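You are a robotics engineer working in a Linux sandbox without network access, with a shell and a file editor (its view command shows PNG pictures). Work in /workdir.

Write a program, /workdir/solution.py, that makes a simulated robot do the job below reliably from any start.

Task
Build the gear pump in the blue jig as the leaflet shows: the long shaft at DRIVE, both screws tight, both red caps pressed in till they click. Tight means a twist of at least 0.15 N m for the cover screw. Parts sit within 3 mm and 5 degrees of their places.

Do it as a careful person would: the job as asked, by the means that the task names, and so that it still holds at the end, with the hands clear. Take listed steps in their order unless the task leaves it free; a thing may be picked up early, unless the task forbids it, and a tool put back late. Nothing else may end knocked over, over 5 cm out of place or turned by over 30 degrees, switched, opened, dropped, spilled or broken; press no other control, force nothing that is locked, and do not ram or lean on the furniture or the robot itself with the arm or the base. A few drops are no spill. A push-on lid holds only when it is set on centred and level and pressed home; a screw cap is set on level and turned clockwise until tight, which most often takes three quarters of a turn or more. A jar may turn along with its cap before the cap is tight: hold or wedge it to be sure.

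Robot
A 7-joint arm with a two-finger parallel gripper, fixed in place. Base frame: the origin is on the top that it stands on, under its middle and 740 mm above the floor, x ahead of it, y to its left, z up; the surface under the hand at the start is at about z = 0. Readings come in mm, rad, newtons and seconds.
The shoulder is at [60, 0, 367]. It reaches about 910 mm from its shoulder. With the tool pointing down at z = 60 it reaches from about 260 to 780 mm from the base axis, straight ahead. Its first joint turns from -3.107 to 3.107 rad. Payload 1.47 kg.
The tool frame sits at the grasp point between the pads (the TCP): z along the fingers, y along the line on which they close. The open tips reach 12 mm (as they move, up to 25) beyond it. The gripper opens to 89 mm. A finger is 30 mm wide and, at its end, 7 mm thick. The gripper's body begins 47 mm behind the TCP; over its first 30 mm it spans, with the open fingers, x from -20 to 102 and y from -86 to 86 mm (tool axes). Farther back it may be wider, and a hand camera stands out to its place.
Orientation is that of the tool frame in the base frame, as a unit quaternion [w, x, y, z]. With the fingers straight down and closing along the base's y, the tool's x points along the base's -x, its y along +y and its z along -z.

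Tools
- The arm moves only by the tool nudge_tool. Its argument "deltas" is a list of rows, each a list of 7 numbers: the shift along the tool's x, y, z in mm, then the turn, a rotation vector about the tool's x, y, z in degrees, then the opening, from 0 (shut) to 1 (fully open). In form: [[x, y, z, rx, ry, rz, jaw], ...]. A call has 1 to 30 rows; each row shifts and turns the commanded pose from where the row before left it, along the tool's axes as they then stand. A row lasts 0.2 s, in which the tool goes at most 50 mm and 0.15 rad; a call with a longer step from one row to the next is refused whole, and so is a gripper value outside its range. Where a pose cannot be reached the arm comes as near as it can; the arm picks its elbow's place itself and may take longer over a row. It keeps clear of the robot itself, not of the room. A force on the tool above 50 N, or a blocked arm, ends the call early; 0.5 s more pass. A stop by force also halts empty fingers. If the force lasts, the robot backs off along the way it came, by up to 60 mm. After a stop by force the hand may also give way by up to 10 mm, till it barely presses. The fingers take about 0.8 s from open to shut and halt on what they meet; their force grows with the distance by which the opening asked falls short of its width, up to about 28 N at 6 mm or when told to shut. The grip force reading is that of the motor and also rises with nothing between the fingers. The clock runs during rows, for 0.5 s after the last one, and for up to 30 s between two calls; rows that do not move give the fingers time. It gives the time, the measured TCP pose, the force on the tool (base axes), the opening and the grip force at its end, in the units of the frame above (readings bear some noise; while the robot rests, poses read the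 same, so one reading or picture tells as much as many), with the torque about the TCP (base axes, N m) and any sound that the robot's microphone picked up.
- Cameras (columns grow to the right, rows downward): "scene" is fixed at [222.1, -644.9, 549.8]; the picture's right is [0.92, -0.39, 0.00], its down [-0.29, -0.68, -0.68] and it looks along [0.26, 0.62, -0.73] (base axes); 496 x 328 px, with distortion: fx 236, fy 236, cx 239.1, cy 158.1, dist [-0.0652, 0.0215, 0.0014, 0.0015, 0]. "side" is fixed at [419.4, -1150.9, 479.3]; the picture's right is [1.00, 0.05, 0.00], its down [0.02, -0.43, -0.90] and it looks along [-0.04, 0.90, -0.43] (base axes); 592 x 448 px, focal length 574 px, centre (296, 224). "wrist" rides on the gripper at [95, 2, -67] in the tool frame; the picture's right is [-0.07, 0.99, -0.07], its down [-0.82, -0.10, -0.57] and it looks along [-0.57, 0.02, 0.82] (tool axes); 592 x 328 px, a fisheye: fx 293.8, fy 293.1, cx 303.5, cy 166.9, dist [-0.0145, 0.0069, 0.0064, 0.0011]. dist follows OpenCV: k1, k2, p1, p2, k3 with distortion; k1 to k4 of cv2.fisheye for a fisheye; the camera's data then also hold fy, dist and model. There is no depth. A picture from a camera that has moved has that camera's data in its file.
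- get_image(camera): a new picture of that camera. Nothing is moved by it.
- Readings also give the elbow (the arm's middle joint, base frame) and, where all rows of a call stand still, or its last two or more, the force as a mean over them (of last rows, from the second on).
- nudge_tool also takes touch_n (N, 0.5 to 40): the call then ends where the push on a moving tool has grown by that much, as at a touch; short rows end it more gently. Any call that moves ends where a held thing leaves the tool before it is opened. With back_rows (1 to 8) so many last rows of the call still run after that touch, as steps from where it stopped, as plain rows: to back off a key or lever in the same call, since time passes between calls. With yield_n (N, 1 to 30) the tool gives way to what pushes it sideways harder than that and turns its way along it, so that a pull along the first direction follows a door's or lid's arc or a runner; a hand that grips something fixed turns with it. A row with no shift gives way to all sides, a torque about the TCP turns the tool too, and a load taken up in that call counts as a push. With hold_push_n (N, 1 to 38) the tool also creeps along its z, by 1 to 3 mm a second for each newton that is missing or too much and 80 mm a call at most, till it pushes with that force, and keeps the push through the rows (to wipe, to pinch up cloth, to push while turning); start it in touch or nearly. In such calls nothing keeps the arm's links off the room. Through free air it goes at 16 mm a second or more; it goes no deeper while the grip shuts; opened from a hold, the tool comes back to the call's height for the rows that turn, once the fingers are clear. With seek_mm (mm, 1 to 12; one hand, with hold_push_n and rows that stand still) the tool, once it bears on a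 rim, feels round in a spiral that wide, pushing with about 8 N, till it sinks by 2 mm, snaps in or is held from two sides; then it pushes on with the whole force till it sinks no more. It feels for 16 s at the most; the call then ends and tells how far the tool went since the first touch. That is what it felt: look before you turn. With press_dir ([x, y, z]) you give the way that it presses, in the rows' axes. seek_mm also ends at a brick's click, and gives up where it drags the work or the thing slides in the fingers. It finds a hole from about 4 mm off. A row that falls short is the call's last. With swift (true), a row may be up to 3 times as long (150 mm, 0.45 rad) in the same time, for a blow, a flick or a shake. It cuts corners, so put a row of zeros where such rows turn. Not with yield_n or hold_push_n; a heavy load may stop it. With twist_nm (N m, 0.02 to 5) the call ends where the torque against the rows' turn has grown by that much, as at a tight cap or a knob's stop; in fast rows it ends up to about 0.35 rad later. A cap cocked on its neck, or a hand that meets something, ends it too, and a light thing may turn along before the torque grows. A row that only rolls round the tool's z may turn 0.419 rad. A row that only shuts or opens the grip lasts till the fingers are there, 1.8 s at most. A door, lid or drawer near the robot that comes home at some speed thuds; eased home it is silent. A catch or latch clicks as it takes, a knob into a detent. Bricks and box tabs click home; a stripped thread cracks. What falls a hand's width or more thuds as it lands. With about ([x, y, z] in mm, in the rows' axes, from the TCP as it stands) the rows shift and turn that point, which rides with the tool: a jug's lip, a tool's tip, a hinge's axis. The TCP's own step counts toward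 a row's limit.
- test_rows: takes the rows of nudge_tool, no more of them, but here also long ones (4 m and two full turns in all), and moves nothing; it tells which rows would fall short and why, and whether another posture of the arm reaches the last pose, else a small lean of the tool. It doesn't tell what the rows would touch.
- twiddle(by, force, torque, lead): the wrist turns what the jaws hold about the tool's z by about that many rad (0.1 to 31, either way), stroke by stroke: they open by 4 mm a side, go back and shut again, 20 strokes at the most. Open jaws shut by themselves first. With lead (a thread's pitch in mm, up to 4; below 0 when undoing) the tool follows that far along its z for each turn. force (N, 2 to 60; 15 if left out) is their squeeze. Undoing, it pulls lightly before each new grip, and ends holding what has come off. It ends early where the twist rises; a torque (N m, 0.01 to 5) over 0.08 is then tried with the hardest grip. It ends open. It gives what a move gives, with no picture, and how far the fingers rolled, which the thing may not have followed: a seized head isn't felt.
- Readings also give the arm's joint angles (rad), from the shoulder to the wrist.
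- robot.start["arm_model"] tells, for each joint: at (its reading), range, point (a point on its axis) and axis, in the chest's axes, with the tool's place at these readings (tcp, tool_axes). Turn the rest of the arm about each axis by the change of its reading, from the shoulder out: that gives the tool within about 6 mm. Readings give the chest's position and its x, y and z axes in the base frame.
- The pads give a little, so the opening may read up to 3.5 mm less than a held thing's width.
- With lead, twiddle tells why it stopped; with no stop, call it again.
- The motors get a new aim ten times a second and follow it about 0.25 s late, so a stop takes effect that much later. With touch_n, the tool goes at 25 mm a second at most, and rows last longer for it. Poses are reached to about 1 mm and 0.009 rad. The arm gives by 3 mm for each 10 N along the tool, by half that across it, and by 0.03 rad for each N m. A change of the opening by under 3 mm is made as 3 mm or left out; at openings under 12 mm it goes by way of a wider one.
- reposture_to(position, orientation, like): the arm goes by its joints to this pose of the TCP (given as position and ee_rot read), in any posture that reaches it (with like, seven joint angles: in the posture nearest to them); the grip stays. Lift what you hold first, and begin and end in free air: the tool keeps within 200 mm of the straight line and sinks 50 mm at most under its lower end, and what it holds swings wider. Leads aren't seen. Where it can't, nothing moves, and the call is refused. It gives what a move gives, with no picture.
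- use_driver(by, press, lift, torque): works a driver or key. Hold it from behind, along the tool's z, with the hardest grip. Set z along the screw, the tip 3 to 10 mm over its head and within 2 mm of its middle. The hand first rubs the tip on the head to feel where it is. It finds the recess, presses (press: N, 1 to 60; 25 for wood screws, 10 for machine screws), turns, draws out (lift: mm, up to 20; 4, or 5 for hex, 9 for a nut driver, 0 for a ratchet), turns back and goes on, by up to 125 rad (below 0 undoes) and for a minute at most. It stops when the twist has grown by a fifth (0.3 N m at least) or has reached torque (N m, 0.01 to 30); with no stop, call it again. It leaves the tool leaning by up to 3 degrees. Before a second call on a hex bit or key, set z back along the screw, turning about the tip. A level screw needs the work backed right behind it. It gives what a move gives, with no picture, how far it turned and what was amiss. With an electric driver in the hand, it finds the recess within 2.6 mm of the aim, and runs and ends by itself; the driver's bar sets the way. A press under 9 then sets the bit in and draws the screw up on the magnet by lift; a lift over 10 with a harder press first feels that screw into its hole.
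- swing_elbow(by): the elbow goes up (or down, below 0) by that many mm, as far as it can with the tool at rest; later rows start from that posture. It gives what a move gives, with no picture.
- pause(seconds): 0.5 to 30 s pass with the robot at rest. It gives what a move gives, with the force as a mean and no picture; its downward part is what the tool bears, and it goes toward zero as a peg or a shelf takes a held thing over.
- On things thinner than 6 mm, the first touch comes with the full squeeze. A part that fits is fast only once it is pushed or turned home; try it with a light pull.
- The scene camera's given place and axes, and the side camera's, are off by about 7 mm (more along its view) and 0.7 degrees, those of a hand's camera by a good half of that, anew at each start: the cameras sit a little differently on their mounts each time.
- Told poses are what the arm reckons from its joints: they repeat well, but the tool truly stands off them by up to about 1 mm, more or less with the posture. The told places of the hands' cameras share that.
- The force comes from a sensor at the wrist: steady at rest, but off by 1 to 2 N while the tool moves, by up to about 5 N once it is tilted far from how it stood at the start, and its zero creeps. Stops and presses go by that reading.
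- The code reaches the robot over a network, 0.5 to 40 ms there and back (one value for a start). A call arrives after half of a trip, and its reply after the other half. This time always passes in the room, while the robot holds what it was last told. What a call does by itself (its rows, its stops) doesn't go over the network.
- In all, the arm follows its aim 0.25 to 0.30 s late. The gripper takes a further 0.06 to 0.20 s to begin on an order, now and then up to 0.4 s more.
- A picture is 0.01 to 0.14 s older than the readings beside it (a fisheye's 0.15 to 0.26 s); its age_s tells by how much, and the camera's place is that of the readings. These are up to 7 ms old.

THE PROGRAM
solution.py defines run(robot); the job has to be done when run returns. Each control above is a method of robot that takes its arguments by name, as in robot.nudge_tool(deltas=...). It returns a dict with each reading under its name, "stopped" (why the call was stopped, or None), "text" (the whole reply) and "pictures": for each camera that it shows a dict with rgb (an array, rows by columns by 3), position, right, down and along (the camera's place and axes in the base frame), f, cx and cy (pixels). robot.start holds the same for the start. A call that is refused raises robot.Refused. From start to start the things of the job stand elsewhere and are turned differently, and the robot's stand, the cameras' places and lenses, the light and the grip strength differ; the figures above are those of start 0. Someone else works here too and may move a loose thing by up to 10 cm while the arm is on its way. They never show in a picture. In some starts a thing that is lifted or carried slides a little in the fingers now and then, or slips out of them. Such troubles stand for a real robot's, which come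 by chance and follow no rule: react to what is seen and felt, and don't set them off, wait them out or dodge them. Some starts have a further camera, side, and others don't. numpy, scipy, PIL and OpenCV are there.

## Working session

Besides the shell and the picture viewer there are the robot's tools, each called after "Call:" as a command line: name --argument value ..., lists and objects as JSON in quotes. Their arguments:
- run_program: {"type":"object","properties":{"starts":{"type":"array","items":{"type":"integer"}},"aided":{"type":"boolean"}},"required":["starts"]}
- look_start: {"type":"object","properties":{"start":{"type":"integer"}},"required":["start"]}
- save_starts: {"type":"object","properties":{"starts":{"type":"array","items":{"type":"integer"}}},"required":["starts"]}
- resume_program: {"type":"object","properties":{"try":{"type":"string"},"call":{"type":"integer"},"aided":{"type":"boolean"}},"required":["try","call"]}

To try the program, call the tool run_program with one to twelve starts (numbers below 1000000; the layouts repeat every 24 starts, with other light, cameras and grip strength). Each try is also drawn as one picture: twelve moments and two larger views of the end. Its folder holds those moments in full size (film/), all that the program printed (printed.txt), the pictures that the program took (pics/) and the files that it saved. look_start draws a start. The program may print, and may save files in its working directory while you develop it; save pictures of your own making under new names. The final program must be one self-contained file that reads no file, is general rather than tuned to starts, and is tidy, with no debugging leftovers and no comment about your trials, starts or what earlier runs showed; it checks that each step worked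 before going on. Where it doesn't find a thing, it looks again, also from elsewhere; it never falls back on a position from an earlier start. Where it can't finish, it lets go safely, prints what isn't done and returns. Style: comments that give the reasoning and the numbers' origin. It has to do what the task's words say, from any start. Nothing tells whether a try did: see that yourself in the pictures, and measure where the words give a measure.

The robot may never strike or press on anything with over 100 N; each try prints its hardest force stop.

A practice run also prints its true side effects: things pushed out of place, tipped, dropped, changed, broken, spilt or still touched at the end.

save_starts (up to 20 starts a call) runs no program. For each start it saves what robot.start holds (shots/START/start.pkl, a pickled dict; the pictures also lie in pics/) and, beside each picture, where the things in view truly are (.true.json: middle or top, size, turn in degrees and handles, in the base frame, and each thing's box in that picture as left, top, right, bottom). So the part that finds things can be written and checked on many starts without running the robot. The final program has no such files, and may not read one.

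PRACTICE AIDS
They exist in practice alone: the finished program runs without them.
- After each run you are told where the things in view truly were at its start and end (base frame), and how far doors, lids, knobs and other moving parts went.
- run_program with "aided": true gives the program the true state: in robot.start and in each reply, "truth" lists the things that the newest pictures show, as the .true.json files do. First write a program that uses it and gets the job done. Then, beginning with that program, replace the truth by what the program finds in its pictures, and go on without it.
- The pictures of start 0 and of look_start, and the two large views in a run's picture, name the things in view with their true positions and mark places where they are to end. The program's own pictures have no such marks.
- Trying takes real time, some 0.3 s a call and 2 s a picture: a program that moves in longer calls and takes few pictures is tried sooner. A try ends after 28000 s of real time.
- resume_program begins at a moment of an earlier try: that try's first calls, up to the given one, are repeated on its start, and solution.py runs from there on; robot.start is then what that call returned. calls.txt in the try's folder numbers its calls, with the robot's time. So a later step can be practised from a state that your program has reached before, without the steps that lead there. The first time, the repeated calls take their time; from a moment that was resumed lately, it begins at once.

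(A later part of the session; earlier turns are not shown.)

```bash
cd /workdir && cat src/06_bench.py src/07_looking.py
```

```text
# ---------------------------------------------------------------------------------------------
# What is known about the bench
# ---------------------------------------------------------------------------------------------

# The plainest come first: what has been recognised is blanked for the rest. The two gears can be
# taken for each other, so they are decided together.
SEARCH_ORDER = [(KEY,), (COVER,), (HOUSING,), (END_PLATE,), (CAP,), (BUSH,), (SCREW,), (DRIVE_GEAR, IDLER_GEAR),
                (DOWEL,)]


def grown(corners, margin):
    return corners + margin * sum(unit(corners - np.roll(corners, way, 0)) for way in (-1, 1))


class Part:
    def __init__(self, kind):
        self.kind = kind
        self.seen = None        # its last Sighting, while it lies loose
        self.seat = None        # its pose in the pump's frame, once it is in the pump
        self.where = None       # where its middle was last seen, put down or lost
        self.tries = 0
        self.doubted = False

    def is_near(self, centre):
        return self.where is not None and np.linalg.norm((self.where - centre)[:2]) < 60


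class Bench:
    def __init__(self, jig, leaflet):
        self.jig = self.pump = jig
        self.leaflet = leaflet
        kinds = [END_PLATE, HOUSING, COVER, DRIVE_GEAR, IDLER_GEAR] + 2 * [BUSH, DOWEL, SCREW, CAP] + [KEY]
        self.parts = [Part(kind) for kind in kinds]
        self.key = self.parts[-1]
        self.misses = []        # sightings at which the jaws shut on nothing

    @property
    def top(self):
        """A frame on the bench top, under the jig."""
        return raised(self.jig, -JIG_THICKNESS)

    def frame_of(self, kind):
        """The frame in which such a part's seat is given."""
        return self.jig if kind is KEY else self.pump

    def fixtures(self):
        return [place(self.jig, corners) for corners in [JIG_OUTLINE, *JIG_STOPS, *RACKS, KEY_HOLDER]]

    def ledges(self):
        """Level tops onto which a part may fall, each as a frame and its half sizes."""
        tops = [(self.jig, corners) for corners in [JIG_OUTLINE, *RACKS, KEY_HOLDER]]
        slab = self.top_slab()
        if slab:
            tops.append((self.pump @ slab.seat, Slab.OUTLINE + [0, 0, slab.kind.length]))
        return [(frame @ shift(*corners.mean(0)), *(np.ptp(corners, axis=0)[:2] / 2 + 30)) for frame, corners in tops]

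    def ledge_edges(self):
        """The outlines of those things, and of the holes in them."""
        rims = [sides(corners * [1, 1, 0] + [0, 0, height], 0, 5) for corners in self.fixtures()
                for height in (corners[0, 2] - 0.5, self.top[2, 3])]
        rims += [loop(place(self.jig, circle(x, y, top, kind.sections[0, 2] + 0.5, 12)))
                 for kind, holes in RACK_HOLES.items() for x, y, _, top in holes]
        slab = self.top_slab()
        if slab:
            pose, marks = self.pump @ slab.seat, slab.kind.rims
            rims += [np.c_[place(pose, marks[:, :3]), marks[:, 3:] @ pose[:3, :3].T]]
            rims += [sides(place(pose, Slab.OUTLINE + [0, 0, height]), 0, 5) for height in (0, slab.kind.length)]
        return np.vstack(rims)

    def holes(self, kind):
        """Where such a part may stand in a hole, each as its spot and the height of the hole's mouth."""
        holes = [(self.jig, hole) for hole in RACK_HOLES.get(kind, [])]
        if kind is CAP and self.top_slab() and self.top_slab().kind is COVER:
            taken = [part.seat[1, 3] for part in self.parts if part.kind is CAP and part.seat is not None]
            holes += [(self.pump, (x, y, 45.3, 52)) for x, y in PORTS if not np.isclose(y, taken).any()]
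        return [(frame @ shift(x, y, bottom), frame[2, 3] + top) for frame, (x, y, bottom, top) in holes]

    def part_obstacles(self, parts):
        return [points for part in parts if part.seen or part.seat is not None
                for points in part.kind.obstacles(part.seen.pose if part.seen else self.pump @ part.seat)]

    def room(self, without=None):
        # The leaflet is a flight of steps up its slope; its prop reaches 195 mm back.
        leaflet = [place(self.leaflet, rectangle(-214, 214, y, 195, min(268, (y + 9) * np.tan(np.radians(62)))))
                   for y in range(-3, 140, 6)]
        parts = self.part_obstacles([part for part in self.parts if part is not without])
        if not (without and without.kind is KEY):       # the key is tall, so its place is shunned even unseen
            parts.append(place(self.jig, KEY_HANDLE))
        lost = [part.kind.length for part in self.parts if not part.seen and part.seat is None and part is not without]
        return HeightMap(self.top[2, 3], STAND + self.fixtures() + leaflet + parts,
                         unseen=self.jig[2, 3] + max(lost, default=-np.inf))

    def prepare(self, view):
        """Blanks the leaflet, whose drawings look like parts, and learns the colours."""
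        view.blank(place(self.leaflet, LEAFLET * 1.03 - [0, 4, 0]))
        points = place(self.top, block((-330, 480), (-215, 260), (0.5, 0.5), 10))
        view.learn_materials(points[self.room().above(points, 8) > 0])
        return view

    def top_slab(self):
        return max((part for part in self.parts if part.seat is not None and isinstance(part.kind, Slab)),
                   key=lambda part: part.seat[2, 3], default=None)

    def find_pump(self, views):
        """The pump can shift by a millimetre in the jig. Tells whether its top was made out."""
        slab = self.top_slab()
        seen = Sighting(views, slab.kind, self.pump @ slab.seat, reaches=(6, 3, 1.5))
        pump = seen.fitted @ inverse(slab.seat)
        found = seen.quality > 0.4 and np.abs(untwist(inverse(self.jig) @ pump)).max() < 4
        if found:
            self.pump = raised(pump, self.jig[2, 3] - pump[2, 3])
        return found

    def recognise(self, views, parts, frame, half_x, half_y):
        """Looks for these loose parts in a patch of the bench. Those that are not there count as lost."""
        for part in parts:
            part.seen = None
        views = [view.copy() for view in views]
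        for view in views if frame[2, 3] > self.top[2, 3] + 1 else []:
            view.strike_out(self.ledge_edges())     # a bright corner looks much like a dowel
        rest = [view.copy() for view in views]
        for view, corners in itertools.product(rest, self.fixtures()):
            for drop in np.arange(0, corners[0, 2] - frame[2, 3] - 0.5, 3):
                view.blank(grown(corners, 1.5) - [0, 0, drop])
        plan = Plan(rest, frame, half_x, half_y)
        for kinds in SEARCH_ORDER:
            wanted = [part for part in parts if part.kind in kinds]
            if not wanted:
                continue
            for view, points in itertools.product(rest, self.part_obstacles(self.parts)):
                if points[:, 2].max() > frame[2, 3] + 1:
                    view.cover(np.maximum(points, [-np.inf, -np.inf, frame[2, 3]]), 2)
            for view, points in itertools.product(views, self.part_obstacles([self.key])):
                view.cover(points, 2)       # it may hide what stands in the racks
            options = {kind: self.sightings(kind, views, plan) for kind in {part.kind for part in wanted}}
            choices = [choice for choice in itertools.product(*[options[part.kind] + [None] for part in wanted])
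                       if not any(a and b and a.overlaps(b) for a, b in itertools.combinations(choice, 2))]
            best = max(choices, key=lambda choice: sum(seen.evidence for seen in choice if seen))
            for part, seen in zip(wanted, best):
                part.seen, part.where = seen, seen.middle if seen else part.where

    def recognise_on_ledges(self, views, part):
        found, where = [], part.where
        for patch in self.ledges():
            self.recognise(views, [part], *patch)
            found += filter(None, [part.seen])
        part.seen = max(found, key=lambda seen: seen.evidence, default=None)
        part.where = part.seen.middle if part.seen else where

    def sightings(self, kind, views, plan):
        """Whatever looks like this kind of part, on the bench top or in its rack."""
        x, y = np.meshgrid(plan.xs, plan.ys)
        free = np.abs(self.room().above(place(plan.frame, np.stack([x, y, 0 * x], -1)), 2, OVERHANG)) < 1
        guesses = [(False, spot, tilt, -np.inf) for tilt in kind.rests for spot in plan.search(kind, tilt, free, 3)]
        for spot, mouth in self.holes(kind):
            if (np.abs(point(inverse(plan.frame) @ spot)[:2]) < [plan.xs[-1], plan.ys[-1]]).all():
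                guesses += [(True, spot @ spin("z", yaw), 0, mouth) for yaw in kind.yaws(0)[::2]]
        found = []
        for racked, spot, tilt, floor in guesses:
            middle = point(spot @ kind.resting(tilt), z=kind.length / 2)
            near = [view.tinted(kind.material) for view in nearest_views(views if racked else plan.views, middle)]
            if near:
                # The key leans in its holder, by up to 5 mm at the handle.
                found.append(Sighting(near, kind, spot, tilt, floor, (12, 7) * (kind is KEY) + (4, 2.5, 1.5)))
                # A chance match is unlikely in one given hole, but the bench's bright edge is like a lying dowel.
                found[-1].evidence += 1 if racked else -0.7 * (kind is DOWEL and middle[2] < self.jig[2, 3])
        # A slab that lies flat gives about 14.
        if isinstance(kind, Slab) and plan.frame[2, 3] < self.jig[2, 3] - 1 and all(seen.evidence < 10 for seen in found):
            found += self.propped(kind, views, plan)
        return [seen for seen in found if seen.evidence > 1.3
                and sum(miss.kind is kind and np.linalg.norm(miss.middle - seen.middle) < 4 for miss in self.misses) < 2
                and not any(part.seen and part.seen.overlaps(seen) for part in self.parts)]

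    def propped(self, kind, views, plan):
        """Whatever looks like this slab at any slant, from the bench top up to the pump's height."""
        views, found = [view.copy() for view in views], []
        for view in views:
            view.strike_out(self.ledge_edges())
            for points in self.part_obstacles([part for part in self.parts if part.seen]):
                view.cover(points)
        for height in range(5, 70, 12):
            level = Plan(views, raised(plan.frame, height), -plan.xs[0], -plan.ys[0])
            for guess in level.search(kind, 0, np.ones((len(plan.ys), len(plan.xs))), 1):
                near = [view.tinted(kind.material) for view in nearest_views(views, point(guess))]
                found += [Propped(near, kind, guess, plan.frame)] if near else []
        return [seen for seen in found if seen.quality > 0.55]


# ---------------------------------------------------------------------------------------------
# Looking around
# ---------------------------------------------------------------------------------------------

class Eye:
    """Takes the wrist camera to where it can see, and keeps the bench up to date."""

    def __init__(self, arm):
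        self.arm = arm
        self.mount = np.eye(4)      # the camera's true pose in the frame of its told one
        self.bench = None
        self.shut_view = View(arm.robot.start["pictures"]["wrist"])     # the last one with shut jaws
        self.camera = inverse(arm.pose) @ self.shut_view.told

    def picture(self):
        self.arm.run([self.arm.row()])      # a picture is up to 0.26 s old, so the arm must have been still
        picture = self.arm.robot.get_image(camera="wrist")["pictures"]["wrist"]
        view = View(picture, self.mount, (self.arm.pose, self.arm.width))
        if self.arm.width < 1:
            self.shut_view = view.copy()
        return self.bench.prepare(view) if self.bench else view

    def aims(self, target, distance, turn=0, lean=-15, roll=0, angle=22):
        """Tool poses that show the target, and how far each is from the one asked for.

        The turn counts from the heading toward the shoulder, which keeps the last joint mid-range.
        The target is seen at that angle from the tool's z; the fingertips come into view at 46.
        """
        turns, leans, rolls, extra = combinations(range(-180, 180, 30), range(-24, 37, 12), (-15, 0, 15),
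                                                  (0, 25, 50, 80, 120, 170))
        ray = point(spin("y", -angle), z=1)
        poses = (shift(*target) @ facing(bearing(self.arm.chain.shoulder - target) + turn + turns)
                 @ spin("x", roll + rolls) @ spin("y", -lean - leans)
                 @ shift(*(-point(self.camera) - ray * (distance + extra)[:, None]).T))
        return poses, np.abs(turns) / 40 + np.abs(leans) / 9 + np.abs(rolls) / 9 + extra / 30

    def visit(self, room, poses, costs):
        """A picture from the cheapest of the poses that the arm can take, or None."""
        order = np.argsort(costs)
        high = place(poses, finger_points(0))[..., 2].min(1) > room.unseen + Arm.MARGIN
        order = order[(np.isfinite(costs) & high & self.arm.within_reach(poses))[order]]
        for k in order[:600]:
            if self.arm.headroom(room, poses[k], 0) > Arm.MARGIN and self.arm.posture_for(room, poses[k]) is not None:
                try:
                    self.arm.travel(room, poses[k], 0)
                    return self.picture()
                except NoWay:
                    continue
        return None

    def look(self, room, target, *aim):
        return self.visit(room, *self.aims(target, *aim))

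    def find_jig(self):
        """The jig's rough pose, and a picture of it from high above."""
        unknown = HeightMap(268, STAND)     # so far, anything may be as tall as the leaflet
        patches = [patch for picture in self.arm.robot.start["pictures"].values() for patch in blue_patches(View(picture))]
        targets = [point(pose) for _, pose in sorted(patches, key=lambda patch: patch[0])[:3]]
        targets += [point(spin("z", angle), 450) for angle in (0, -45, 45, -90, 90)]
        for target in targets:
            view = self.look(unknown, target, 400, 0, -20)
            for misfit, pose in blue_patches(view) if view else []:
                marks = [mark_yellowness(view, pose @ spin("z", yaw)) for yaw in (0, 180)]
                if misfit < 0.45 and abs(marks[0] - marks[1]) > 0.4:
                    return pose @ spin("z", 180 * np.argmax(marks)), view
        raise CannotFinish("the jig was not found")

    def set_up(self):
        """Finds the jig, the leaflet and the parts."""
        self.bench, self.mount = None, np.eye(4)
        jig, view = self.find_jig()
        views = [view]
        for x in (0, 200, -200):
            views += filter(None, [self.look(HeightMap(268, STAND), point(jig, x, 130), 420, 0, -25)])
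            leaflet, score = find_leaflet(views, raised(jig, -JIG_THICKNESS))
            if score > 0.3:
                break
        else:
            raise CannotFinish("the leaflet was not found, so the arm cannot keep clear of it")
        # The jig's height is still open by a centimetre, and no part stands higher than 68 mm.
        room = HeightMap(80, Bench(raised(jig, 8), leaflet @ shift(0, -15, 8)).room().obstacles)
        aims = ((210, 100, -10, 0, 24), (230, 40, -32, 0, 16), (210, 0, -15, 12, 22), (210, -40, 8, 0, 26),
                (210, -110, -15, 0, 20))
        close = list(filter(None, [self.look(room, point(jig), *aim) for aim in aims]))
        jig = self.calibrate(close, JigModel([]), raised(jig, np.array([-7, 0, 7])), (20, 14, 10))
        self.bench = Bench(jig, self.place_leaflet(views + close, jig))
        height = self.feel_jig(jig)
        # The jig alone leaves its yaw open by a degree. The racks, seen from all over the bench, settle it.
        swept = self.sweep(*self.area, 0)
        jig = self.calibrate(close + swept, JigModel(RACKS, height), [jig], ())
        self.bench = Bench(jig, self.place_leaflet(views + close, jig))
        self.bench.recognise(swept, self.bench.parts, *self.area)

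    def feel_jig(self, jig):
        """The height of the jig's top by touch. The pictures confuse it with the camera's own by up to 3 mm."""
        arm, room = self.arm, self.bench.room()
        tool = Planner(arm, room).touch(point(jig))
        arm.travel(room, raised(tool, 80), 0)
        arm.move(raised(tool, 15), step=20)
        touched = arm.feel(raised(tool, -7), step=3)
        error = arm.height - tool[2, 3]
        arm.move(raised(tool, 80))
        if not touched or abs(error) > 5:
            raise Setback("the jig was not felt where it was seen")
        return jig[2, 3] + error

    def calibrate(self, views, model, guesses, reaches):
        """Returns the jig's pose and notes the camera's mount."""
        fits = [fit_edges(views, model, np.r_[point(jig), heading_of(jig), untwist(self.mount)],
                          [20, 20, 10, 5, 4, 4, 4, 0.6, 0.6, 0.6], reaches + (7, 4, 3, 2, 1.5)) for jig in guesses]
        values, share = max(fits, key=lambda fit: fit[1])
        if share < 0.65:        # a true fit finds nine tenths of the edges, a false one about half
            raise Setback("the pictures of the jig do not agree")
        self.mount = twist(values[4:])
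        return model.poses(values, views[0])[0]

    def place_leaflet(self, views, jig):
        for view in views:
            view.pose = view.told @ self.mount
        return find_leaflet(views, raised(jig, -JIG_THICKNESS))[0]

    @property
    def area(self):
        """The patch of the bench that is searched for parts: its frame and its half sizes."""
        return self.bench.top @ shift(70, 0, 0), 420, 290

    def shown(self, room, cameras, cells):
        """Which cells of the bench each camera pose would show steeply, with room for a whole part."""
        clear = cv2.erode(self.shut_view.clear, np.ones((45, 45)))
        shown = np.zeros((len(cameras), len(cells)), bool)
        for good, camera in zip(shown, cameras):
            rays = point(camera) - cells
            good[:] = (unit(rays)[:, 2] > 0.83) & (np.linalg.norm(rays, axis=1) < 400)
            good[good] = View.sample(clear, self.shut_view.project(cells[good], camera), cv2.INTER_NEAREST) > 0
            good[good] = ~room.hides(cells[good], point(camera))
        return shown

    def sweep(self, frame, half_x, half_y, turn):
        """Pictures of a patch of the bench, each from where it adds the most that has not been seen."""
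        room = self.bench.room()
        safe = HeightMap(room.table + 70, room.obstacles)       # parts may stand anywhere
        cells = place(frame, block((-half_x + 25, half_x - 25), (-half_y + 25, half_y - 25), (8, 8), 22))
        cells = cells[room.above(cells, 5, OVERHANG) > 0]
        poses, costs = [], []
        for target in place(frame, block((-half_x + 70, half_x - 70), (-half_y + 70, half_y - 70), (0, 0), 70)):
            turns, leans = combinations(range(-180, 180, 45), (-28, -14, 0))
            hands = facing(bearing(self.arm.chain.shoulder - target) + turn + turns, leans)
            poses.append(shift(*target) @ hands @ shift(*-point(self.camera) - point(spin("y", -28), z=285)))
            costs.append(np.abs(turns) / 300)
        poses, costs = np.concatenate(poses), np.concatenate(costs)
        shown = self.shown(room, poses @ self.camera, cells)
        views, unseen = [], np.ones(len(cells), bool)
        for _ in range(16):
            gains = shown[:, unseen].sum(1)
            way = np.linalg.norm(point(poses) - point(self.arm.pose), axis=1) / 500
            view = self.visit(safe, poses, np.where(gains > 3, costs + way - np.log(gains + 1), np.inf))
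            if view is None:
                break
            views.append(view)
            unseen &= ~self.shown(room, (self.arm.pose @ self.camera)[None], cells)[0]
        return views

    def loose_parts(self):
        return [part for part in self.bench.parts if part.seat is None]

    def survey(self, turn):
        """Finds all the loose parts anew."""
        self.bench.recognise(self.sweep(*self.area, turn), self.loose_parts(), *self.area)

    def lost_parts(self):
        return [part for part in self.loose_parts() if not part.seen]

    def search_near(self, centre, views):
        """Looks for lost parts round a point: on the bench top, and on whatever they may have fallen onto."""
        bench, half = self.bench, 170
        frame = shift(*centre[:2], bench.top[2, 3])
        missed = [part for part in self.lost_parts() if part.is_near(centre)]
        for part in missed:
            part.where = None
        views = views + self.sweep(frame, half, half, 0)
        bench.recognise(views, self.lost_parts(), frame, half, half)
        for part in self.lost_parts():
            if part.kind in [other.kind for other in missed]:
                bench.recognise_on_ledges(views, part)

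    def find(self, kind):
        """A loose part of this kind, just seen from close by, as are its neighbours."""
        bench, turns = self.bench, [0, 70, -70]
        holes = [point(spot, z=kind.length / 2) for spot, _ in bench.holes(kind)]
        parts = [part for part in self.loose_parts() if part.kind is kind]
        for _ in range(14):
            known = [part for part in parts if part.where is not None]
            if not known:
                if holes:
                    parts[0].where = holes.pop()
                elif turns:
                    self.survey(turns.pop(0))
                continue
            # Of two alike, one on the pump goes first, then one that stands, unless it has already given trouble.
            target = min(known, key=lambda part: part.tries // 3 - 2 * part.is_near(point(bench.pump))
                         + 0.5 * bool(part.seen and part.seen.tilt > 20)
                         + np.linalg.norm(part.where - point(self.arm.pose)) / 3000)
            target.tries += 1
            centre = target.where
            near = [part for part in self.loose_parts() if part.is_near(centre)]
            views = self.close_views(centre + [0, 0, 5], bench.room(target))
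            if not views:
                target.seen = target.where = None
                continue
            levels = defaultdict(list)
            for part in near:
                levels[round(part.seen.spot[2, 3] - bench.top[2, 3]) if part.seen and part.seen.floor == -np.inf else 0].append(part)
            for level, group in levels.items():
                bench.recognise(views, group, shift(*centre[:2], bench.top[2, 3] + level), 100, 100)
            found = [part for part in near if part.kind is kind and part.seen and np.linalg.norm(part.where - centre) < 25]
            if any(not part.seen for part in near):
                self.search_near(centre, views)
            if found:
                return min(found, key=lambda part: np.linalg.norm(part.where - centre))
        raise CannotFinish(f"no {kind.name} was found")

    def inspect(self, part):
        """Looks down on the pump, notes how it now lies and tells whether the part shows in its seat."""
        bench, slab = self.bench, self.bench.top_slab()
        top = point(bench.pump @ slab.seat, z=slab.kind.length)
        turn = np.clip(wrap(heading_of(self.arm.pose) - bearing(self.arm.chain.shoulder - top)), -60, 60)
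        view = self.look(bench.room(), top, 165, turn, -18)
        if not view:
            raise Setback("the camera cannot get over the pump")
        if not bench.find_pump([view]):
            if part is slab:
                return False
            raise Setback("the pump cannot be made out")
        if part is slab or part.kind in (DOWEL, SCREW):     # those two are better felt than seen
            return True
        spots = bench.pump @ shift(*point(part.seat)) @ spin("z", part.kind.yaws(0))
        seen = max((Sighting([view.tinted(part.kind.material)], part.kind, spot, 0, top[2] - 2, (2, 1.5)) for spot in spots),
                   key=lambda seen: seen.quality)
        part.seat = shift(*point(part.seat)) @ spin("z", heading_of(inverse(bench.pump) @ seen.pose))
        return seen.quality > 0.25

    def close_views(self, target, room):
        """Two pictures from close by, some 35 degrees apart, so that heights show too."""
        views, turn = [], self.arm.favour
        for roll in (-17, 17):
            poses, costs = self.aims(target, 175, turn, -15, roll)
            eyes = point(poses @ self.camera)
            costs += 5 * room.hides(target + circle(0, 0, 2, 9, 6), eyes[:, None]).mean(1)
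            for view in views:
                apart = np.degrees(np.arccos(np.clip(unit(eyes - target) @ unit(view.eye - target), -1, 1)))
                costs += np.maximum(0, 28 - apart) / 4
            views += filter(None, [self.visit(self.bench.room(), poses, costs)])
            turn = heading_of(self.arm.pose) - bearing(self.arm.chain.shoulder - target)
        return views
```

```bash
cd /workdir && cp -r src v/src_bak8 && W=170 ./ev 046_start69 520 1100 | head -70; echo; W=170 ./ev 046_start60 450 900 | head -30; cat rl.py | head -30; cat zoom.py
```

```text
 520 720.1 LOWERED screw calls 6 off [-0.1 -0.1 0.1 -0.1 -0.2 0.1]
 527 733.3 TAMP screw 5.1
 531 736.8 PUMP True [-0.8 -1.4 -0. 0.7] slid [-0.8 -1.4] q 0.73
 539 744.4 RECOGNISE 2 views 1s screw [308.8 -43.5 -4.2] T86 ev5.4
 539 744.4 MOVE none 0s
 555 775.5 RECOGNISE 2 views 1s screw [234. -39.6 -4.2] T86 ev4.7
 555 775.5 MOVE none 0s
 570 803.0 RECOGNISE 2 views 1s screw [233.5 -40.3 -4.2] T86 ev4.9
 578 812.1 RECOGNISE 2 views 1s screw [232.9 -42. -4.2] T86 ev1.7
 578 812.1 MOVE none 0s
 593 842.8 RECOGNISE 2 views 1s screw [197.3 -45.8 -4.2] T85 ev5.3
 601 852.2 RECOGNISE 2 views 1s screw [197.6 -45.7 -4.2] T85 ev4.9
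 601 852.2 MOVE none 0s
 617 883.8 RECOGNISE 2 views 1s screw [264.1 -41. -4.2] T86 ev5.1
 617 883.8 MOVE none 0s
 633 911.7 RECOGNISE 2 views 1s screw [263.7 -40.2 -4.2] T85 ev5.0
 641 920.5 RECOGNISE 2 views 1s screw [263.3 -41.7 -4.2] T85 ev1.8
 641 920.5 MOVE none 0s
 641 920.5 PRINT screw: the fingers can neither take the part nor shove it
 649 935.9 RECOGNISE 2 views 1s screw [263.6 -41.9 -4.2] T85 ev2.0
 649 935.9 MOVE none 0s
 649 935.9 PRINT screw: the fingers can neither take the part nor shove it
 657 950.3 RECOGNISE 2 views 1s screw [264. -40.4 -4.2] T86 ev4.6
 657 950.3 MOVE none 0s
 674 981.5 RECOGNISE 2 views 1s screw [260.8 -39.6 -4.2] T85 ev4.8
 682 989.3 RECOGNISE 2 views 0s screw [260.3 -39.8 -4.2] T85 ev3.5
 682 989.3 MOVE none 0s
 682 989.3 PRINT screw: the fingers can neither take the part nor shove it
 691 1006.6 RECOGNISE 2 views 1s screw [260.6 -39.8 -4.2] T86 ev4.9
 691 1006.6 MOVE none 0s
 705 1033.5 RECOGNISE 2 views 1s screw [258.5 -39.7 -4.2] T85 ev5.0
 705 1033.5 MOVE none 0s
 721 1062.0 RECOGNISE 2 views 1s screw [258.3 -39.6 -4.2] T86 ev5.0
 721 1062.0 MOVE none 0s
 736 1091.4 RECOGNISE 2 views 1s screw [259.4 -46.2 -4.2] T85 ev5.9
 744 1100.0 RECOGNISE 2 views 1s screw [259.7 -46.2 -4.2] T85 ev5.8
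 744 1100.0 MOVE none 0s
 761 1128.9 RECOGNISE 2 views 1s screw [284.7 -44.8 -4.2] T86 ev5.6
 761 1128.9 MOVE none 0s
 776 1156.3 RECOGNISE 2 views 1s screw [284.1 -44.6 -4.2] T85 ev5.8
 784 1164.4 RECOGNISE 2 views 1s screw [284.2 -44.3 -4.2] T86 ev4.5
 784 1164.4 MOVE none 0s
 790 1182.5 PRINT screw: it was moved again and again without coming to lie well
 799 1194.3 RECOGNISE 2 views 1s screw [283.8 -43.9 -4.2] T85 ev5.2
 807 1203.2 RECOGNISE 2 views 1s screw [284.3 -43.9 -4.2] T86 ev5.2
 807 1203.2 MOVE none 0s
 825 1239.7 RECOGNISE 2 views 1s screw [211.2 -42.8 -4.2] T86 ev5.6
 825 1239.7 MOVE none 0s
 843 1279.9 RECOGNISE 2 views 0s screw [138.4 -37.8 -4.2] T85 ev5.5
 843 1279.9 MOVE screw 0s seat=(-33, 16, 12) pick h-2 l8 place h-39 l-77 w13.0 open18.0 short16.9 [-4.1 -0. 21.] [-34. 14.2 17.]
 858 1307.4 PUMP False [-0.3 -0.4 -0. 1.3] slid [-0.3 -0.4] q 0.00
 864 1315.8 LOWERED screw calls 6 off [0.1 -0.1 -0.3 0. -0. 0.1]
 871 1327.0 TAMP screw 5.0
 875 1330.5 PUMP True [-0.7 -1.1 -0.2 0.6] slid [-0.7 -1.1] q 0.74
 879 1338.3 TAMP screw 5.2
 883 1341.8 PUMP True [-0.6 -1.8 -0.4 0.5] slid [-0.6 -1.8] q 0.71
 887 1348.7 TAMP screw 5.0
 891 1352.5 PUMP True [-0.5 -1. -0. 0.6] slid [-0.5 -1.] q 0.71
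 899 1361.4 RECOGNISE 2 views 2s hex key [309.3 75.1 52.] T-0 ev10.1
 915 1389.6 TURN 60 yaw -60 depth 5.3 twist 0.02 F [0. 0.8 3.] tip [0. 0.] head [32.6 -16.7 65.] 
 916 1392.4 TURN 60 yaw -120 depth 5.5 twist 0.01 F [-0.3 -0.1 5.3] tip [0.1 0.5] head [33. -16.4 64.8] 
 917 1395.3 TURN 60 yaw -180 depth 5.5 twist 0.01 F [1.6 -0.3 2.3] tip [0.4 0.4] head [32.8 -16.2 64.6] 
 918 1398.0 TURN 60 yaw -240 depth 5.6 twist -0.01 F [0.8 -1.7 2.4] tip [0.4 0.6] head [32.7 -16.3 64.4] 
 926 1415.1 TURN 60 yaw -60 depth 5.7 twist 0.03 F [-0.5 0.9 3.6] tip [0.4 0.5] head [32.8 -16.3 64.2] 
 927 1417.9 TURN 60 yaw -120 depth 5.7 twist 0.02 F [-0.5 0.6 4.8] tip [0.3 0.6] head [32.6 -16.3 63.9] 
 928 1420.7 TURN 60 yaw -180 depth 5.6 twist 0.01 F [0.2 0.7 5.] tip [0.2 0.6] head [32.6 -16.2 63.7] 
 929 1423.5 TURN 60 yaw -240 depth 5.6 twist -0.02 F [1.1 -0.8 2.2] tip [0.2 0.6] head [32.7 -16.2 63.5] 
 937 1440.5 TURN 60 yaw -60 depth 5.5 twist 0.03 F [-0.4 -0.1 2.6] tip [0.2 0.5] head [32.7 -16.2 63.3] 
 938 1443.3 TURN 60 yaw -120 depth 5.6 twist 0.04 F [-1.9 1.7 7.3] tip [0.2 0.6] head [32.7 -16.1 63.1] 
 939 1446.1 TURN 60 yaw -180 depth 5.5 twist 0.02 F [2.1 -0.7 3.4] tip [0.2 0.6] head [32.7 -16.1 62.9] 

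 464 635.1 RECOGNISE 2 views 1s cover [0.6 -130. -2.] T0 ev15.0
 464 635.1 MOVE cover 2s seat=(0, 0, 36) pick h-89 l-42 place h180 l-42 w54.0 open64.0 short-0.0 [-3. 0. 13.5] [-0.1 -1.4 36.]
 486 667.6 LOWERED cover calls 6 off [0. -0.5 -0.3 0.3 0.1 -0.]
 493 678.8 TAMP cover -0.4
 497 682.2 PUMP True [0.1 -0.6 0.5 0.1] slid [0.1 -0.7] q 0.80
 505 691.7 RECOGNISE 2 views 1s screw [253.9 39.6 -4.2] T85 ev6.8
 505 691.7 MOVE screw 1s seat=None pick h27 l21 place h87 l21 w48.0 open55.0 short-0.0 [10.3 -23.9 18.3] [-23.9 -128.8 -6.1]
 516 715.2 PRINT screw: the part slipped out of the fingers
 525 727.0 RECOGNISE 2 views 1s screw [18.6 -117.2 -4.2] T85 ev7.3
 525 727.0 MOVE screw 0s seat=(33, -16, 12) pick h166 l1 place h-80 l-84 w13.0 open23.0 short8.1 [4. -0. 18.5] [33.1 -16.6 17.]
 540 746.4 PUMP False [1. -0.9 -0. 0.2] slid [1. -0.9] q 0.00
 546 755.3 LOWERED screw calls 6 off [-0.9 0.7 -0.3 0.1 0. 0.2]
 553 768.4 TAMP screw 4.8
 557 771.6 PUMP True [-0.2 -0.8 -0. 0.4] slid [-0.1 -0.8] q 0.78
 565 779.6 RECOGNISE 2 views 1s screw [355.3 28. -4.2] T85 ev7.4
 565 779.6 MOVE none 0s
 581 808.3 RECOGNISE 2 views 1s screw [414.8 20.8 -4.2] T85 ev6.9
 581 808.3 MOVE none 0s
 599 836.9 RECOGNISE 2 views 1s screw [423. 8.3 -4.2] T85 ev7.1
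 599 836.9 MOVE none 0s
 599 836.9 PRINT screw: the fingers can neither take the part nor shove it
 607 847.4 RECOGNISE 2 views 1s screw [422.7 8.4 -4.2] T85 ev7.1
 607 847.4 MOVE none 0s
 607 847.4 PRINT screw: the fingers can neither take the part nor shove it
 615 860.8 RECOGNISE 2 views 1s screw [422.5 8.6 -4.2] T85 ev7.3
 615 860.8 MOVE none 0s
 632 887.9 RECOGNISE 2 views 1s screw [425.6 5.7 -4.2] T85 ev7.3
 632 887.9 MOVE none 0s
 632 887.9 PRINT screw: the fingers can neither take the part nor shove it
 638 898.5 RECOGNISE 2 views 1s screw [425.8 5.6 -4.2] T85 ev7.3
from ds import *
import sys,time
KINDS={k.name:k for k in NAMES.values()}
def pics(run):
    f=open(glob.glob('/workdir/runs/%s/pics.pkl'%run)[0],'rb'); out={}
    while True:
        try: d=pickle.load(f)
        except Exception: break
        out[d['n']]=d
    return out
def bench(d):
    b=d['bench']; B=Bench(b['jig'],b['leaflet']); B.pump=b['pump']
    for p,(n,s,seat) in zip(B.parts,b['parts']):
        p.seat=seat
        if s:
            p.seen=Sighting.__new__(Sighting); p.seen.kind=p.kind; p.seen.pose,p.seen.spot,p.seen.tilt,p.seen.floor=s; p.where=p.seen.middle
    return B
def view(d,B=None):
    P=dict(d['P'],rgb=cv2.imdecode(d['P']['png'],1)); v=View(P,d['mount'],(d['T'],d['w']))
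    return (B or bench(d)).prepare(v) if d['bench'] else v
def job_at(run,d):
    class R: pass
    r=R(); r.start=pickle.load(open(glob.glob('/workdir/runs/%s/start.pkl'%run)[0],'rb')); job=Job(r)
    job.eye.bench=bench(d); job.eye.mount=d['mount']; job.arm.pose=d['T']; job.arm.posture=d['q']; job.arm.width=d['w']; return job
def overlay(d,k=1):
    v=view(d); im=cv2.resize(gam(v.picture['rgb']),None,fx=k,fy=k,interpolation=cv2.INTER_CUBIC)
    if d['bench']:
        B=bench(d); L=[(p.kind,p.seen.pose if p.seen else B.pump@p.seat) for p in B.parts if p.seen or (p.seat is not None and (p is B.top_slab() or p.seat[2,3]+p.kind.length>=B.top_slab().seat[2,3]+17))]
        if d['held']: L.append((KINDS[d['held'][0]],d['T']@inverse(d['held'][1][1])))
        for kind,pose in L:
"""zoom.py RUN x y z half n... : crops round a jig-frame point, without overlay"""
from rl import *
D=pics(sys.argv[1]); p=list(map(float,sys.argv[2:5])); h=int(sys.argv[5]); ims=[]
for n in sys.argv[6:]:
    d=D[int(n)]; v=view(d); u,w=v.project(point(d['bench']['jig'],*p)).round().astype(int)
    im=np.pad(gam(v.picture['rgb']),((h,h),(h,h),(0,0)))[w:w+2*h,u:u+2*h]; im=cv2.resize(im,(380,380),interpolation=cv2.INTER_CUBIC); cv2.putText(im,n,(2,14),0,.5,(255,255,0),1); ims.append(im)
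sheet(ims,3)
```

```bash
cd /workdir && cat dev/log.py; cat t19.py; W=190 ./lg 046_start63 332 346
```

```text
import pickle, time, sys, traceback, builtins
np.set_printoptions(precision=1, suppress=True, linewidth=200)
_L=open('log.txt','w'); _D=[]; _S=dict(n=0,t=0,job=None,truth=None)
def log(*a): builtins.print('%4d %6.1f'%(_S['n'],_S['t']),*a,file=_L,flush=True)
def print(*a): builtins.print('[%d]'%_S['n'],*a); log('PRINT',*a)
def who():
    f=sys._getframe(2); out=[]
    while f:
        n=f.f_code.co_name
        if n not in('run','call','<lambda>','persist','build','wrapped','_run','<module>','do','<listcomp>','<genexpr>') and 'solution' in f.f_code.co_filename: out.append(n)
        f=f.f_back
    return '/'.join(out[::-1])
class Spy:
    def __init__(s,r): s.r=r; s.start=r.start; s.Refused=r.Refused
    def __getattr__(s,name):
        def call(**kw):
            _S['n']+=1; w=who()
            if _S['t']>_S.get('cap',3400): raise RuntimeError('time cap')
            try: o=getattr(s.r,name)(**kw)
            except s.r.Refused as e: log('  ',w,name,'REFUSED',str(e)[:150]); raise
            _S['t']=o.get('time') or _S['t']; job=_S['job']; B=job and job.bench
            if name=='get_image':
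                P=dict(o['pictures']['wrist']); P['png']=cv2.imencode('.png',P.pop('rgb'))[1]
                pickle.dump(dict(n=_S['n'],tag=w,P=P,T=job.arm.pose,w=job.arm.width,truth=o.get('truth'),mount=job.eye.mount,q=job.arm.posture,
                    bench=B and dict(jig=B.jig,pump=B.pump,leaflet=B.leaflet,parts=[(p.kind.name,p.seen and (p.seen.pose,p.seen.spot,p.seen.tilt,p.seen.floor),p.seat) for p in B.parts]),
                    held=job.hand.part and (job.hand.part.kind.name,tuple(job.hand.move)[:-1]+(job.hand.move.step and (STEPS+[KEY_BACK]).index(job.hand.move.step),))),open('pics.pkl','ab')); log('  ',w,'PIC')
            else:
                p=np.array(o['position']); p=point(inverse(B.jig),*p) if B else p
                log('  ',w,p,'F',np.array(o['contact_force']),'T %.2f %.2f %.2f w %.1f'%(*o['wrist_torque'],o['width']),o.get('stopped') or '',*[l for l in o['text'].splitlines() if 'heard' in l])
            return o
        return call
def hook(cls,name,fn):
    old=getattr(cls,name)
    def wrapped(self,*a,**k):
        t=time.process_time(); pre=fn(self,*a,**k); next(pre); r=old(self,*a,**k)
        try: pre.send((r,time.process_time()-t))
        except StopIteration: pass
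        return r
    setattr(cls,name,wrapped)
def JP(p): return point(inverse(_S['job'].bench.jig),*p)
def h(self,robot): _S['job']=self; self.eye=type('E',(),dict(bench=None)); yield
hook(Job,'__init__',h)
def h(self,views,parts,*a):
    r,t=yield
    log('RECOGNISE %d views %.0fs'%(len(views),t),'; '.join('%s %s'%(p.kind.name,'%s T%.0f ev%.1f'%(JP(p.seen.middle),p.seen.tilt,p.seen.evidence) if p.seen else 'LOST') for p in parts))
hook(Bench,'recognise',h)
def h(self,part,step):
    m,t=yield
    if not m: log('MOVE none %.0fs'%t); return
    a,b=m.pose@m.grip,m.goal@m.grip; jy=heading_of(self.bench.jig)
    log('MOVE %s %.0fs seat=%s pick h%.0f l%.0f place h%.0f l%.0f w%.1f open%.1f short%.1f'%(part.kind.name,t,m.step and m.step.seat,wrap(heading_of(a)-jy),lean_of(a),wrap(heading_of(b)-jy),lean_of(b),m.width,m.opening,m.short),'top in tool',point(inverse(m.grip),z=part.kind.length),JP(point(m.goal)))
hook(Job,'choose_move',h)
def h(self,view):
    g=self.move.grip; yield; n=self.move.grip; k=self.part.kind
    log('GRIP',k.name,'tip moved',point(inverse(n))-point(inverse(g))) if n is not g else 0
hook(Hand,'check_grip',h)
def h(self,views):
    sl=self.top_slab(); s=Sighting(views,sl.kind,self.pump@sl.seat,reaches=(6,3,1.5)); r,t=yield
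    log('PUMP',r,untwist(inverse(self.jig)@s.fitted@inverse(sl.seat))[[0,1,2,5]],'slid',untwist(inverse(self.jig)@s.pose@inverse(sl.seat))[:2],'q %.2f'%s.quality)
hook(Bench,'find_pump',h)
def h(self,step): r,t=yield; log('TAMP',step.kind.name,'%.1f'%r)
hook(Job,'tamp',h)
def h(self,goal,depth,step): n=_S['n']; yield; log('LOWERED',step.kind.name,'calls',_S['n']-n,'off',untwist(inverse(goal@self.move.grip)@self.arm.pose))
hook(Hand,'lower',h)
def h(self,angle,**k): r,t=yield; log('TURN',angle,'yaw %.0f depth %.1f twist %.2f'%(self.yaw-self.first,self.depth,self.twist),'F',self.arm.force,'tip',(self.tip+self.guess)[:2],'head',JP(self.mouth),r[:30])
hook(Driver,'turn',h)
def h(self): yield; log('FELT',self.tip)
hook(Driver,'feel_tip',h)
def h(self,d): yield; log('STOWED depth %.1f'%self.depth,self.arm.force)
hook(Driver,'stow',h)
def h(self,jig): r,t=yield; log('LIFT %.1f'%(r-jig[2,3]))
hook(Eye,'feel_jig',h)
_run=run
def run(robot):
    pickle.dump({k:v for k,v in robot.start.items()},open('start.pkl','wb'))
    try: _run(Spy(robot))
    except Exception: print(''.join(l for l in traceback.format_exc().splitlines(True) if '^^' not in l and '~~' not in l)[-700:])
"""planner test on benches made from the truth; args: start[:seed]"""
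from rl import *
import json,os
def truth(s):
    out={}
    for f in glob.glob('/workdir/shots/%d/pics/*.true.json'%s):
        d=json.load(open(f))
        for t in (d if isinstance(d,list) else d['things']): out[t['name'],tuple(t['centre'])]=t
    return list(out.values())
def put(p,spot,tilt,floor=-np.inf):
    s=p.seen=Sighting.__new__(Sighting); s.kind=p.kind; s.spot=spot; s.tilt=tilt; s.floor=floor; s.pose=spot@p.kind.resting(tilt); p.where=s.middle
def mk(s,seed=0):
    class R: pass
    r=R(); r.start=pickle.load(open('/workdir/shots/%d/start.pkl'%s,'rb')); job=Job(r); T=truth(s); rng=np.random.default_rng(seed*100+s)
    ds=[t for t in T if t['name']=='pump dowel' and t['tilt']<5]; yaw=ds[0]['yaw']; ds.sort(key=lambda t:np.dot(t['centre'],point(spin('z',yaw),1)))
    jig=shift(*ds[0]['centre'])@spin('z',yaw)@shift(-159,20,-15); top=raised(jig,-10)
    L=[t for t in T if t['name']=='leaflet']; L=shift(*L[0]['centre'][:2],top[2,3])@spin('z',L[0]['yaw'])@shift(0,-94.5,0) if L else top@shift(60,215,0)
    B=job.eye.bench=Bench(jig,L); put(B.key,jig@shift(310,75,-6)@spin('z',90),0,jig[2,3]+40)
    for t in T:
        K=NAMES.get(t['name']); p=next((p for p in B.parts if p.kind is K and not p.seen),None)
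        if not p: continue
        c=np.array(t['centre']); tilt=min(K.rests,key=lambda x:min(abs(x-t['tilt']),abs(180-x-t['tilt']) if K.reversible else 999))
        h=[h for h in B.holes(K) if np.linalg.norm((point(h[0])-c)[:2])<4]
        if h and tilt==0 or h and K is SCREW: put(p,h[0][0],0,h[0][1]); continue
        off={SCREW:107*rng.choice([-1,1]),CAP:180}.get(K,90*rng.choice([-1,1])) if tilt%180 else 0
        put(p,shift(*c[:2],top[2,3])@spin('z',t['yaw']+off),tilt)
    for p in B.parts[:-1]:
        if p.seen and p.seen.floor>-np.inf: continue
        base=p.seen.spot if p.seen else top@shift(150,-60,0); tilt=p.seen.tilt if p.seen else p.kind.rests[-1]
        if seed and len(p.kind.rests)>1 and rng.random()<.4 and p.kind is not BUSH: tilt=rng.choice(p.kind.rests)
        room=B.room(p); old=p.seen
        for k in range(300):
            a=(40 if seed or not old else k/5); put(p,shift(*rng.uniform(-a,a,2),0)@base@spin('z',rng.uniform(-1,1)*(180 if seed else k*2)),tilt)
            pts=place(p.seen.pose,np.vstack([p.kind.skin,(p.kind.skin+p.kind.skin[::-1])/2])); pts[:,2]=top[2,3]+1
            if room.headroom(pts,4 if seed else 0)>0 and np.linalg.norm((p.where-job.arm.chain.shoulder)[:2])<825: break
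        else: p.seen=old
    return job,B
def from_run(run):
    D=pics(run); d=next(d for d in D.values() if 'find/' in d['tag']); job=job_at(run,d); return job,job.bench
def trip(job,room,tool,w,least):
    arm=job.arm; goal=raised(tool,max(least,12-arm.headroom(room,tool,w))); q=arm.posture_for(room,tool,70)
    if q is None: q=arm.posture_for(room,goal)
    else:
        q,ok=arm.chain.follow(goal,q); q=q[0]
        if not ok[0]: print("   hover short",untwist(inverse(arm.chain.forward(q)[0][0])@goal).round(1),q.round(2))
    if q is None: raise NoWay('hover unreachable')
    job.last=(room,goal,q,w); arm.route(room,goal,q,w); arm.pose,arm.posture=goal,q
def test(arg,verbose):
    job,B=from_run(arg) if '_' in arg else mk(*map(int,arg.split(':'))); jy=heading_of(B.jig); out=[]; t0=time.time(); JP=lambda p:point(inverse(B.jig),*p)[:2].round().astype(int)
    for step in STEPS:
        ps=[p for p in B.parts if p.kind is step.kind and p.seen]
        if not ps: out.append(step.kind.name+' lost'); continue
        seq=''; first=None
        for k in range(7):
            part=min(ps,key=lambda p:p.seen.tilt>20); K=part.kind; T=tilt_of(part.seen.pose); room=B.room(part); first=first or '%s T%.0f%s a%.0f'%(K.name,T,JP(part.seen.middle),wrap(bearing(part.seen.pose[:3,2])-jy))
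            try:
                m=job.choose_move(part,step)
                if not m:
                    a,b=Planner(job.arm,room).rake(part.seen,B.top); seq+='R'
                    rod=place(part.seen.pose,[[0,0,5],[0,0,K.length-5]] if not isinstance(K,Slab) else [[-19,0,0],[19,0,0]])*[1,1,0]; c=[15*np.sign(lean_of(a)),0,tip_reach(0)]
                    zz=[0,0,part.seen.spot[2,3]+1.2]; rod=rod+zz; new=Planner(job.arm,room).shoved(rod,27 if isinstance(K,Slab) else K.sections[:,2].mean(),np.linspace(point(a,*c),point(b,*c),40)[None]*[1,1,0]+zz)[0,-1]
                    if verbose: print('   RAKE',K.name,'h%.0f l%.0f'%(wrap(heading_of(a)-jy),lean_of(a)),*place(inverse(B.jig),[point(a,*c),point(b,*c),*rod,*new])[:,:2].round())
                    M=shift(*new[0])@spin('z',bearing(new[1]-new[0])-bearing(rod[1]-rod[0]))@shift(*-rod[0]); put(part,M@part.seen.spot,part.seen.tilt); continue
                a,b=m.pose@m.grip,m.goal@m.grip
                if verbose: print('   %s T%.0f seat=%s pick h%.0f l%.0f r%.2f place h%.0f l%.0f w%.0f open%.0f short%.0f'%(K.name,T,m.step and m.step.seat[:2],wrap(heading_of(a)-jy),lean_of(a),a[2,1],wrap(heading_of(b)-jy),lean_of(b),m.width,m.opening,m.short),JP(point(m.goal)) if not m.step else '')
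                job.arm.load=np.zeros((0,3)); wo=job.hand.way_out(a,m.opening,place(m.pose,K.skin))[1]; trip(job,B.room(),wo@a,m.opening,25)
                job.arm.load=place(inverse(m.grip),K.skin); trip(job,room,b,m.width,m.step.mouth-m.step.seat[2]+10 if m.step else 15)
            except Setback as e:
                seq+='!!'+str(e)[:22]
                if verbose==2: return job,part,step
                break
            seq+='S' if m.step is step else 'P' if m.step else 'U' if tilt_of(m.goal)<40<T else 'L'
            if m.step is step: break
            tg=tilt_of(m.goal); mid=point(m.goal,z=K.length/2)
            if m.step: put(part,m.goal,0,m.goal[2,3]+7)
            elif tg<40: put(part,shift(*mid[:2],B.top[2,3])@spin('z',heading_of(m.goal)),0)
            else: put(part,shift(*mid[:2],B.top[2,3])@spin('z',bearing(m.goal[:3,2])),min(K.rests,key=lambda x:abs(x-tg)+99*(x==115)) if not(K.reversible and tg>100) else tg)
        else: seq+='!!loop'
        if len(seq)>2: out.append(first+' '+seq)
        part.seen=None; part.seat=shift(*step.seat)@spin('z',np.random.uniform(0,36)*(K is DRIVE_GEAR))
        if step is SCREW_STEPS[-1]:
            P=Planner(job.arm,B.room(B.key)); m=P.move(B.key.seen,job.seat_goals(KEY_BACK))
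            if not m: out.append('!!key'); continue
            st=[P.stroke(point(B.pump,*s.spot),m.grip,18)[1] for s in SCREW_STEPS]
            if min(st)<240: out.append('strokes %s'%st)
    print(arg,'%.0fs'%(time.time()-t0),'; '.join(out),flush=True)
if __name__=='__main__':
    for a in sys.argv[1:]:
        try: test(a,len(sys.argv)==2)
        except Exception as e:
            import traceback; print(a,traceback.format_exc()[-400:])
 332 436.5 fit/advance/L [-0.3 -0.2 83.9] F [0.4 -0.7 -4.6] T 0.09 0.06 -0.01 w 54.0 
 333 437.7 fit/advance/L/feel [-0.7 -1.2 74.7] F [0.4 -0.4 -4.1] T 0.07 0.05 -0.01 w 54.0 
 334 438.6 fit/advance/L/settle [-0.3 -0.4 74.5] F [0.4 -0.4 -4.3] T 0.07 0.05 -0.01 w 54.0 
 335 441.1 fit/advance/L/feel [0.3 -0.5 69.6] F [0.7 -0.2 -3.1] T 0.08 0.02 -0.04 w 54.0 stopped in row 8: the force on the tool changed by as much as was asked; the commanded pose now lies 
 336 442.2 fit/advance/L/press/ease [-1.5 -0.1 65.3] F [1.4 -1.5 -4.4] T 0.03 -0.04 -0.04 w 54.0 
 337 443.3 fit/advance/L/press/ease [-1.2 -0. 61.9] F [1.4 -1.2 -3.7] T 0.00 0.09 -0.02 w 54.0 
 338 444.4 fit/advance/L/press/ease [-1.7 0.1 58.1] F [0.9 -1.5 -3.8] T 0.03 -0.04 -0.04 w 54.0 
 339 445.6 fit/advance/L/press/ease [-1.2 -0.2 55.7] F [1.8 -1.5 -4.] T 0.05 -0.05 0.01 w 54.0 
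 340 446.7 fit/advance/L/press/ease [-1.3 -0.3 51.3] F [1.3 -1.2 -4.3] T 0.05 0.03 0.02 w 54.0 
 341 447.8 fit/advance/L/press/ease [-1.1 0. 47.7] F [1.1 -1.4 -3.9] T 0.03 0.05 0.02 w 54.0 
 342 448.9 fit/advance/L/press/ease [-1.2 -0. 44.9] F [1.1 -1.2 -3.9] T 0.09 0.10 0.02 w 54.0 
 343 450.1 fit/advance/L/press/ease [-0.9 -1. 43.8] F [2.4 2.2 -2.8] T 0.01 -0.01 -0.01 w 54.0 stopped in row 3: the force on the tool passed its limit at 50 N (the readings are from after t
 343 450.1 LOWERED housing calls 12 off [-0.5 0.2 0. -0.2 0.1 -0.2]
 344 451.0 fit/advance/insert/let_go/jaws [-0.4 -1.9 44.] F [0.2 -0.5 -0.6] T 0.07 0.03 0.00 w 60.8 
 345 452.5 fit/advance/insert/let_go [-0.4 -1.5 89.] F [0. -0.1 -0.7] T 0.01 0.00 -0.01 w 60.8 
 346 454.2 fit/secure/tamp/hover/travel [-0.1 17.8 80.3] F [0.2 -0.3 -0.4] T 0.04 0.01 -0.01 w 0.0 
```

```bash
cd /workdir && grep -h "RECOGNISE" runs/046_start69/log.txt | head -1 | tr ';' '\n' | grep screw; W=130 ./lg 046_start69 539 845 | grep "rake/feel" | sed 's/fit\/advance\/make_room\///; s/T [-0-9. ]* w/w/' | cut -c1-100; ls runs | grep -E "start(45|21|12|36)$"
```

```text
 screw [217.5 124.9  -4.2] T86 ev7.1
 screw [308.6 -43.2  -4.2] T85 ev5.3
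 542 755.9 rake/feel [342.8 -53.7 17.5] F [0. -0.4 -0.3] w 0.0 stopped in row 9: the force
 544 763.5 rake/feel [225.7 -54.4 18.6] F [-0.2 -1.8 -0.4] w 0.0 
 545 764.5 rake/feel [221.6 -54.6 18.4] F [-0.5 -0.7 -0.6] w 0.0 
 558 788.0 rake/feel [275. -59.1 17.1] F [0.1 -0.3 -0.4] w 0.0 stopped in row 9: the force 
 560 791.8 rake/feel [237.3 -52.7 18.8] F [-0.4 -1. -1.] w 0.0 
 581 825.3 rake/feel [274.7 -53.3 17.2] F [0.2 -0.5 -0.4] w 0.0 stopped in row 11: the forc
 583 831.4 rake/feel [193.2 -53.2 18.9] F [-2.4 -2.1 -0.3] w 0.0 stopped in row 23: the for
 605 866.8 rake/feel [158.2 -55.1 16.9] F [0.3 -0.6 -0.8] w 0.0 stopped in row 11: the for
 607 872.6 rake/feel [233.8 -55.2 17.2] F [0.3 -0.3 -1.3] w 0.0 
 621 896.7 rake/feel [305.2 -60.5 17.3] F [0. -0.6 -0.6] w 0.0 stopped in row 9: the force
 623 900.4 rake/feel [268.8 -53.7 19.1] F [0.3 -0.5 -1.] w 0.0 
 662 965.0 rake/feel [305.7 -59.2 17.3] F [-0.2 -0.5 -0.7] w 0.0 stopped in row 9: the for
 664 968.9 rake/feel [266. -52.6 18.8] F [-0.5 -2. -0.3] w 0.0 
 694 1018.6 rake/feel [302.2 -59.3 17.3] F [0.1 -0.3 -0.8] w 0.0 stopped in row 9: the fo
 696 1022.4 rake/feel [264.6 -52.7 18.8] F [-0.8 -1.9 -1.5] w 0.0 
 710 1047.2 rake/feel [300. -58.6 17.3] F [0.3 -1.1 -0.7] w 0.0 stopped in row 9: the force
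 712 1050.8 rake/feel [265.6 -52.7 18.7] F [0. -0.9 -1.] w 0.0 
 725 1074.8 rake/feel [299.8 -58.8 17.5] F [-0.1 -1. -0.7] w 0.0 stopped in row 9: the for
 727 1079.4 rake/feel [262.3 -52.6 18.8] F [-2. -2. -1.4] w 0.0 
 749 1114.2 rake/feel [220.9 -55.8 17.] F [0.1 -0.7 -0.7] w 0.0 stopped in row 10: the for
 751 1117.8 rake/feel [254.5 -56.2 18.7] F [-0.1 -1.1 -1.1] w 0.0 
 764 1140.6 rake/feel [323.1 -55.5 17.4] F [-0.4 -0.5 -0.3] w 0.0 stopped in row 11: the f
 766 1145.4 rake/feel [264.1 -66.1 18.3] F [-0.6 -0.4 -0.8] w 0.0 
 787 1176.0 rake/feel [321.7 -55. 17.4] F [-0.5 -0.2 -0.4] w 0.0 stopped in row 11: the fo
 789 1180.6 rake/feel [269.8 -64.3 17.9] F [-0.6 -0.7 -1.2] w 0.0 
 812 1217.0 rake/feel [317.4 -53.7 17.4] F [-0.1 -1. -0.8] w 0.0 stopped in row 11: the fo
 814 1224.6 rake/feel [198.5 -54.2 18.6] F [-1.6 -4.3 0.2] w 0.0 
 815 1225.4 rake/feel [198.5 -54.2 18.6] F [-1.7 -4.4 0.2] w 0.0 
 830 1256.3 rake/feel [253.2 -52.6 17.4] F [-0.4 -1.2 -1.2] w 0.0 stopped in row 11: the f
 832 1263.9 rake/feel [136.6 -51.7 19.7] F [-0.5 -1.6 -1.1] w 0.0 
 833 1265.3 rake/feel [124.6 -52.4 19.4] F [-0.3 -0.9 -1.5] w 0.0 
030_start12
031_start36
032_start36
038_start36
039_start45
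```

```bash
cd /workdir && python3 zoom.py 046_start69 250 -42 -4 130 539 555 601 617 705 761
```

```text
(no output)
```

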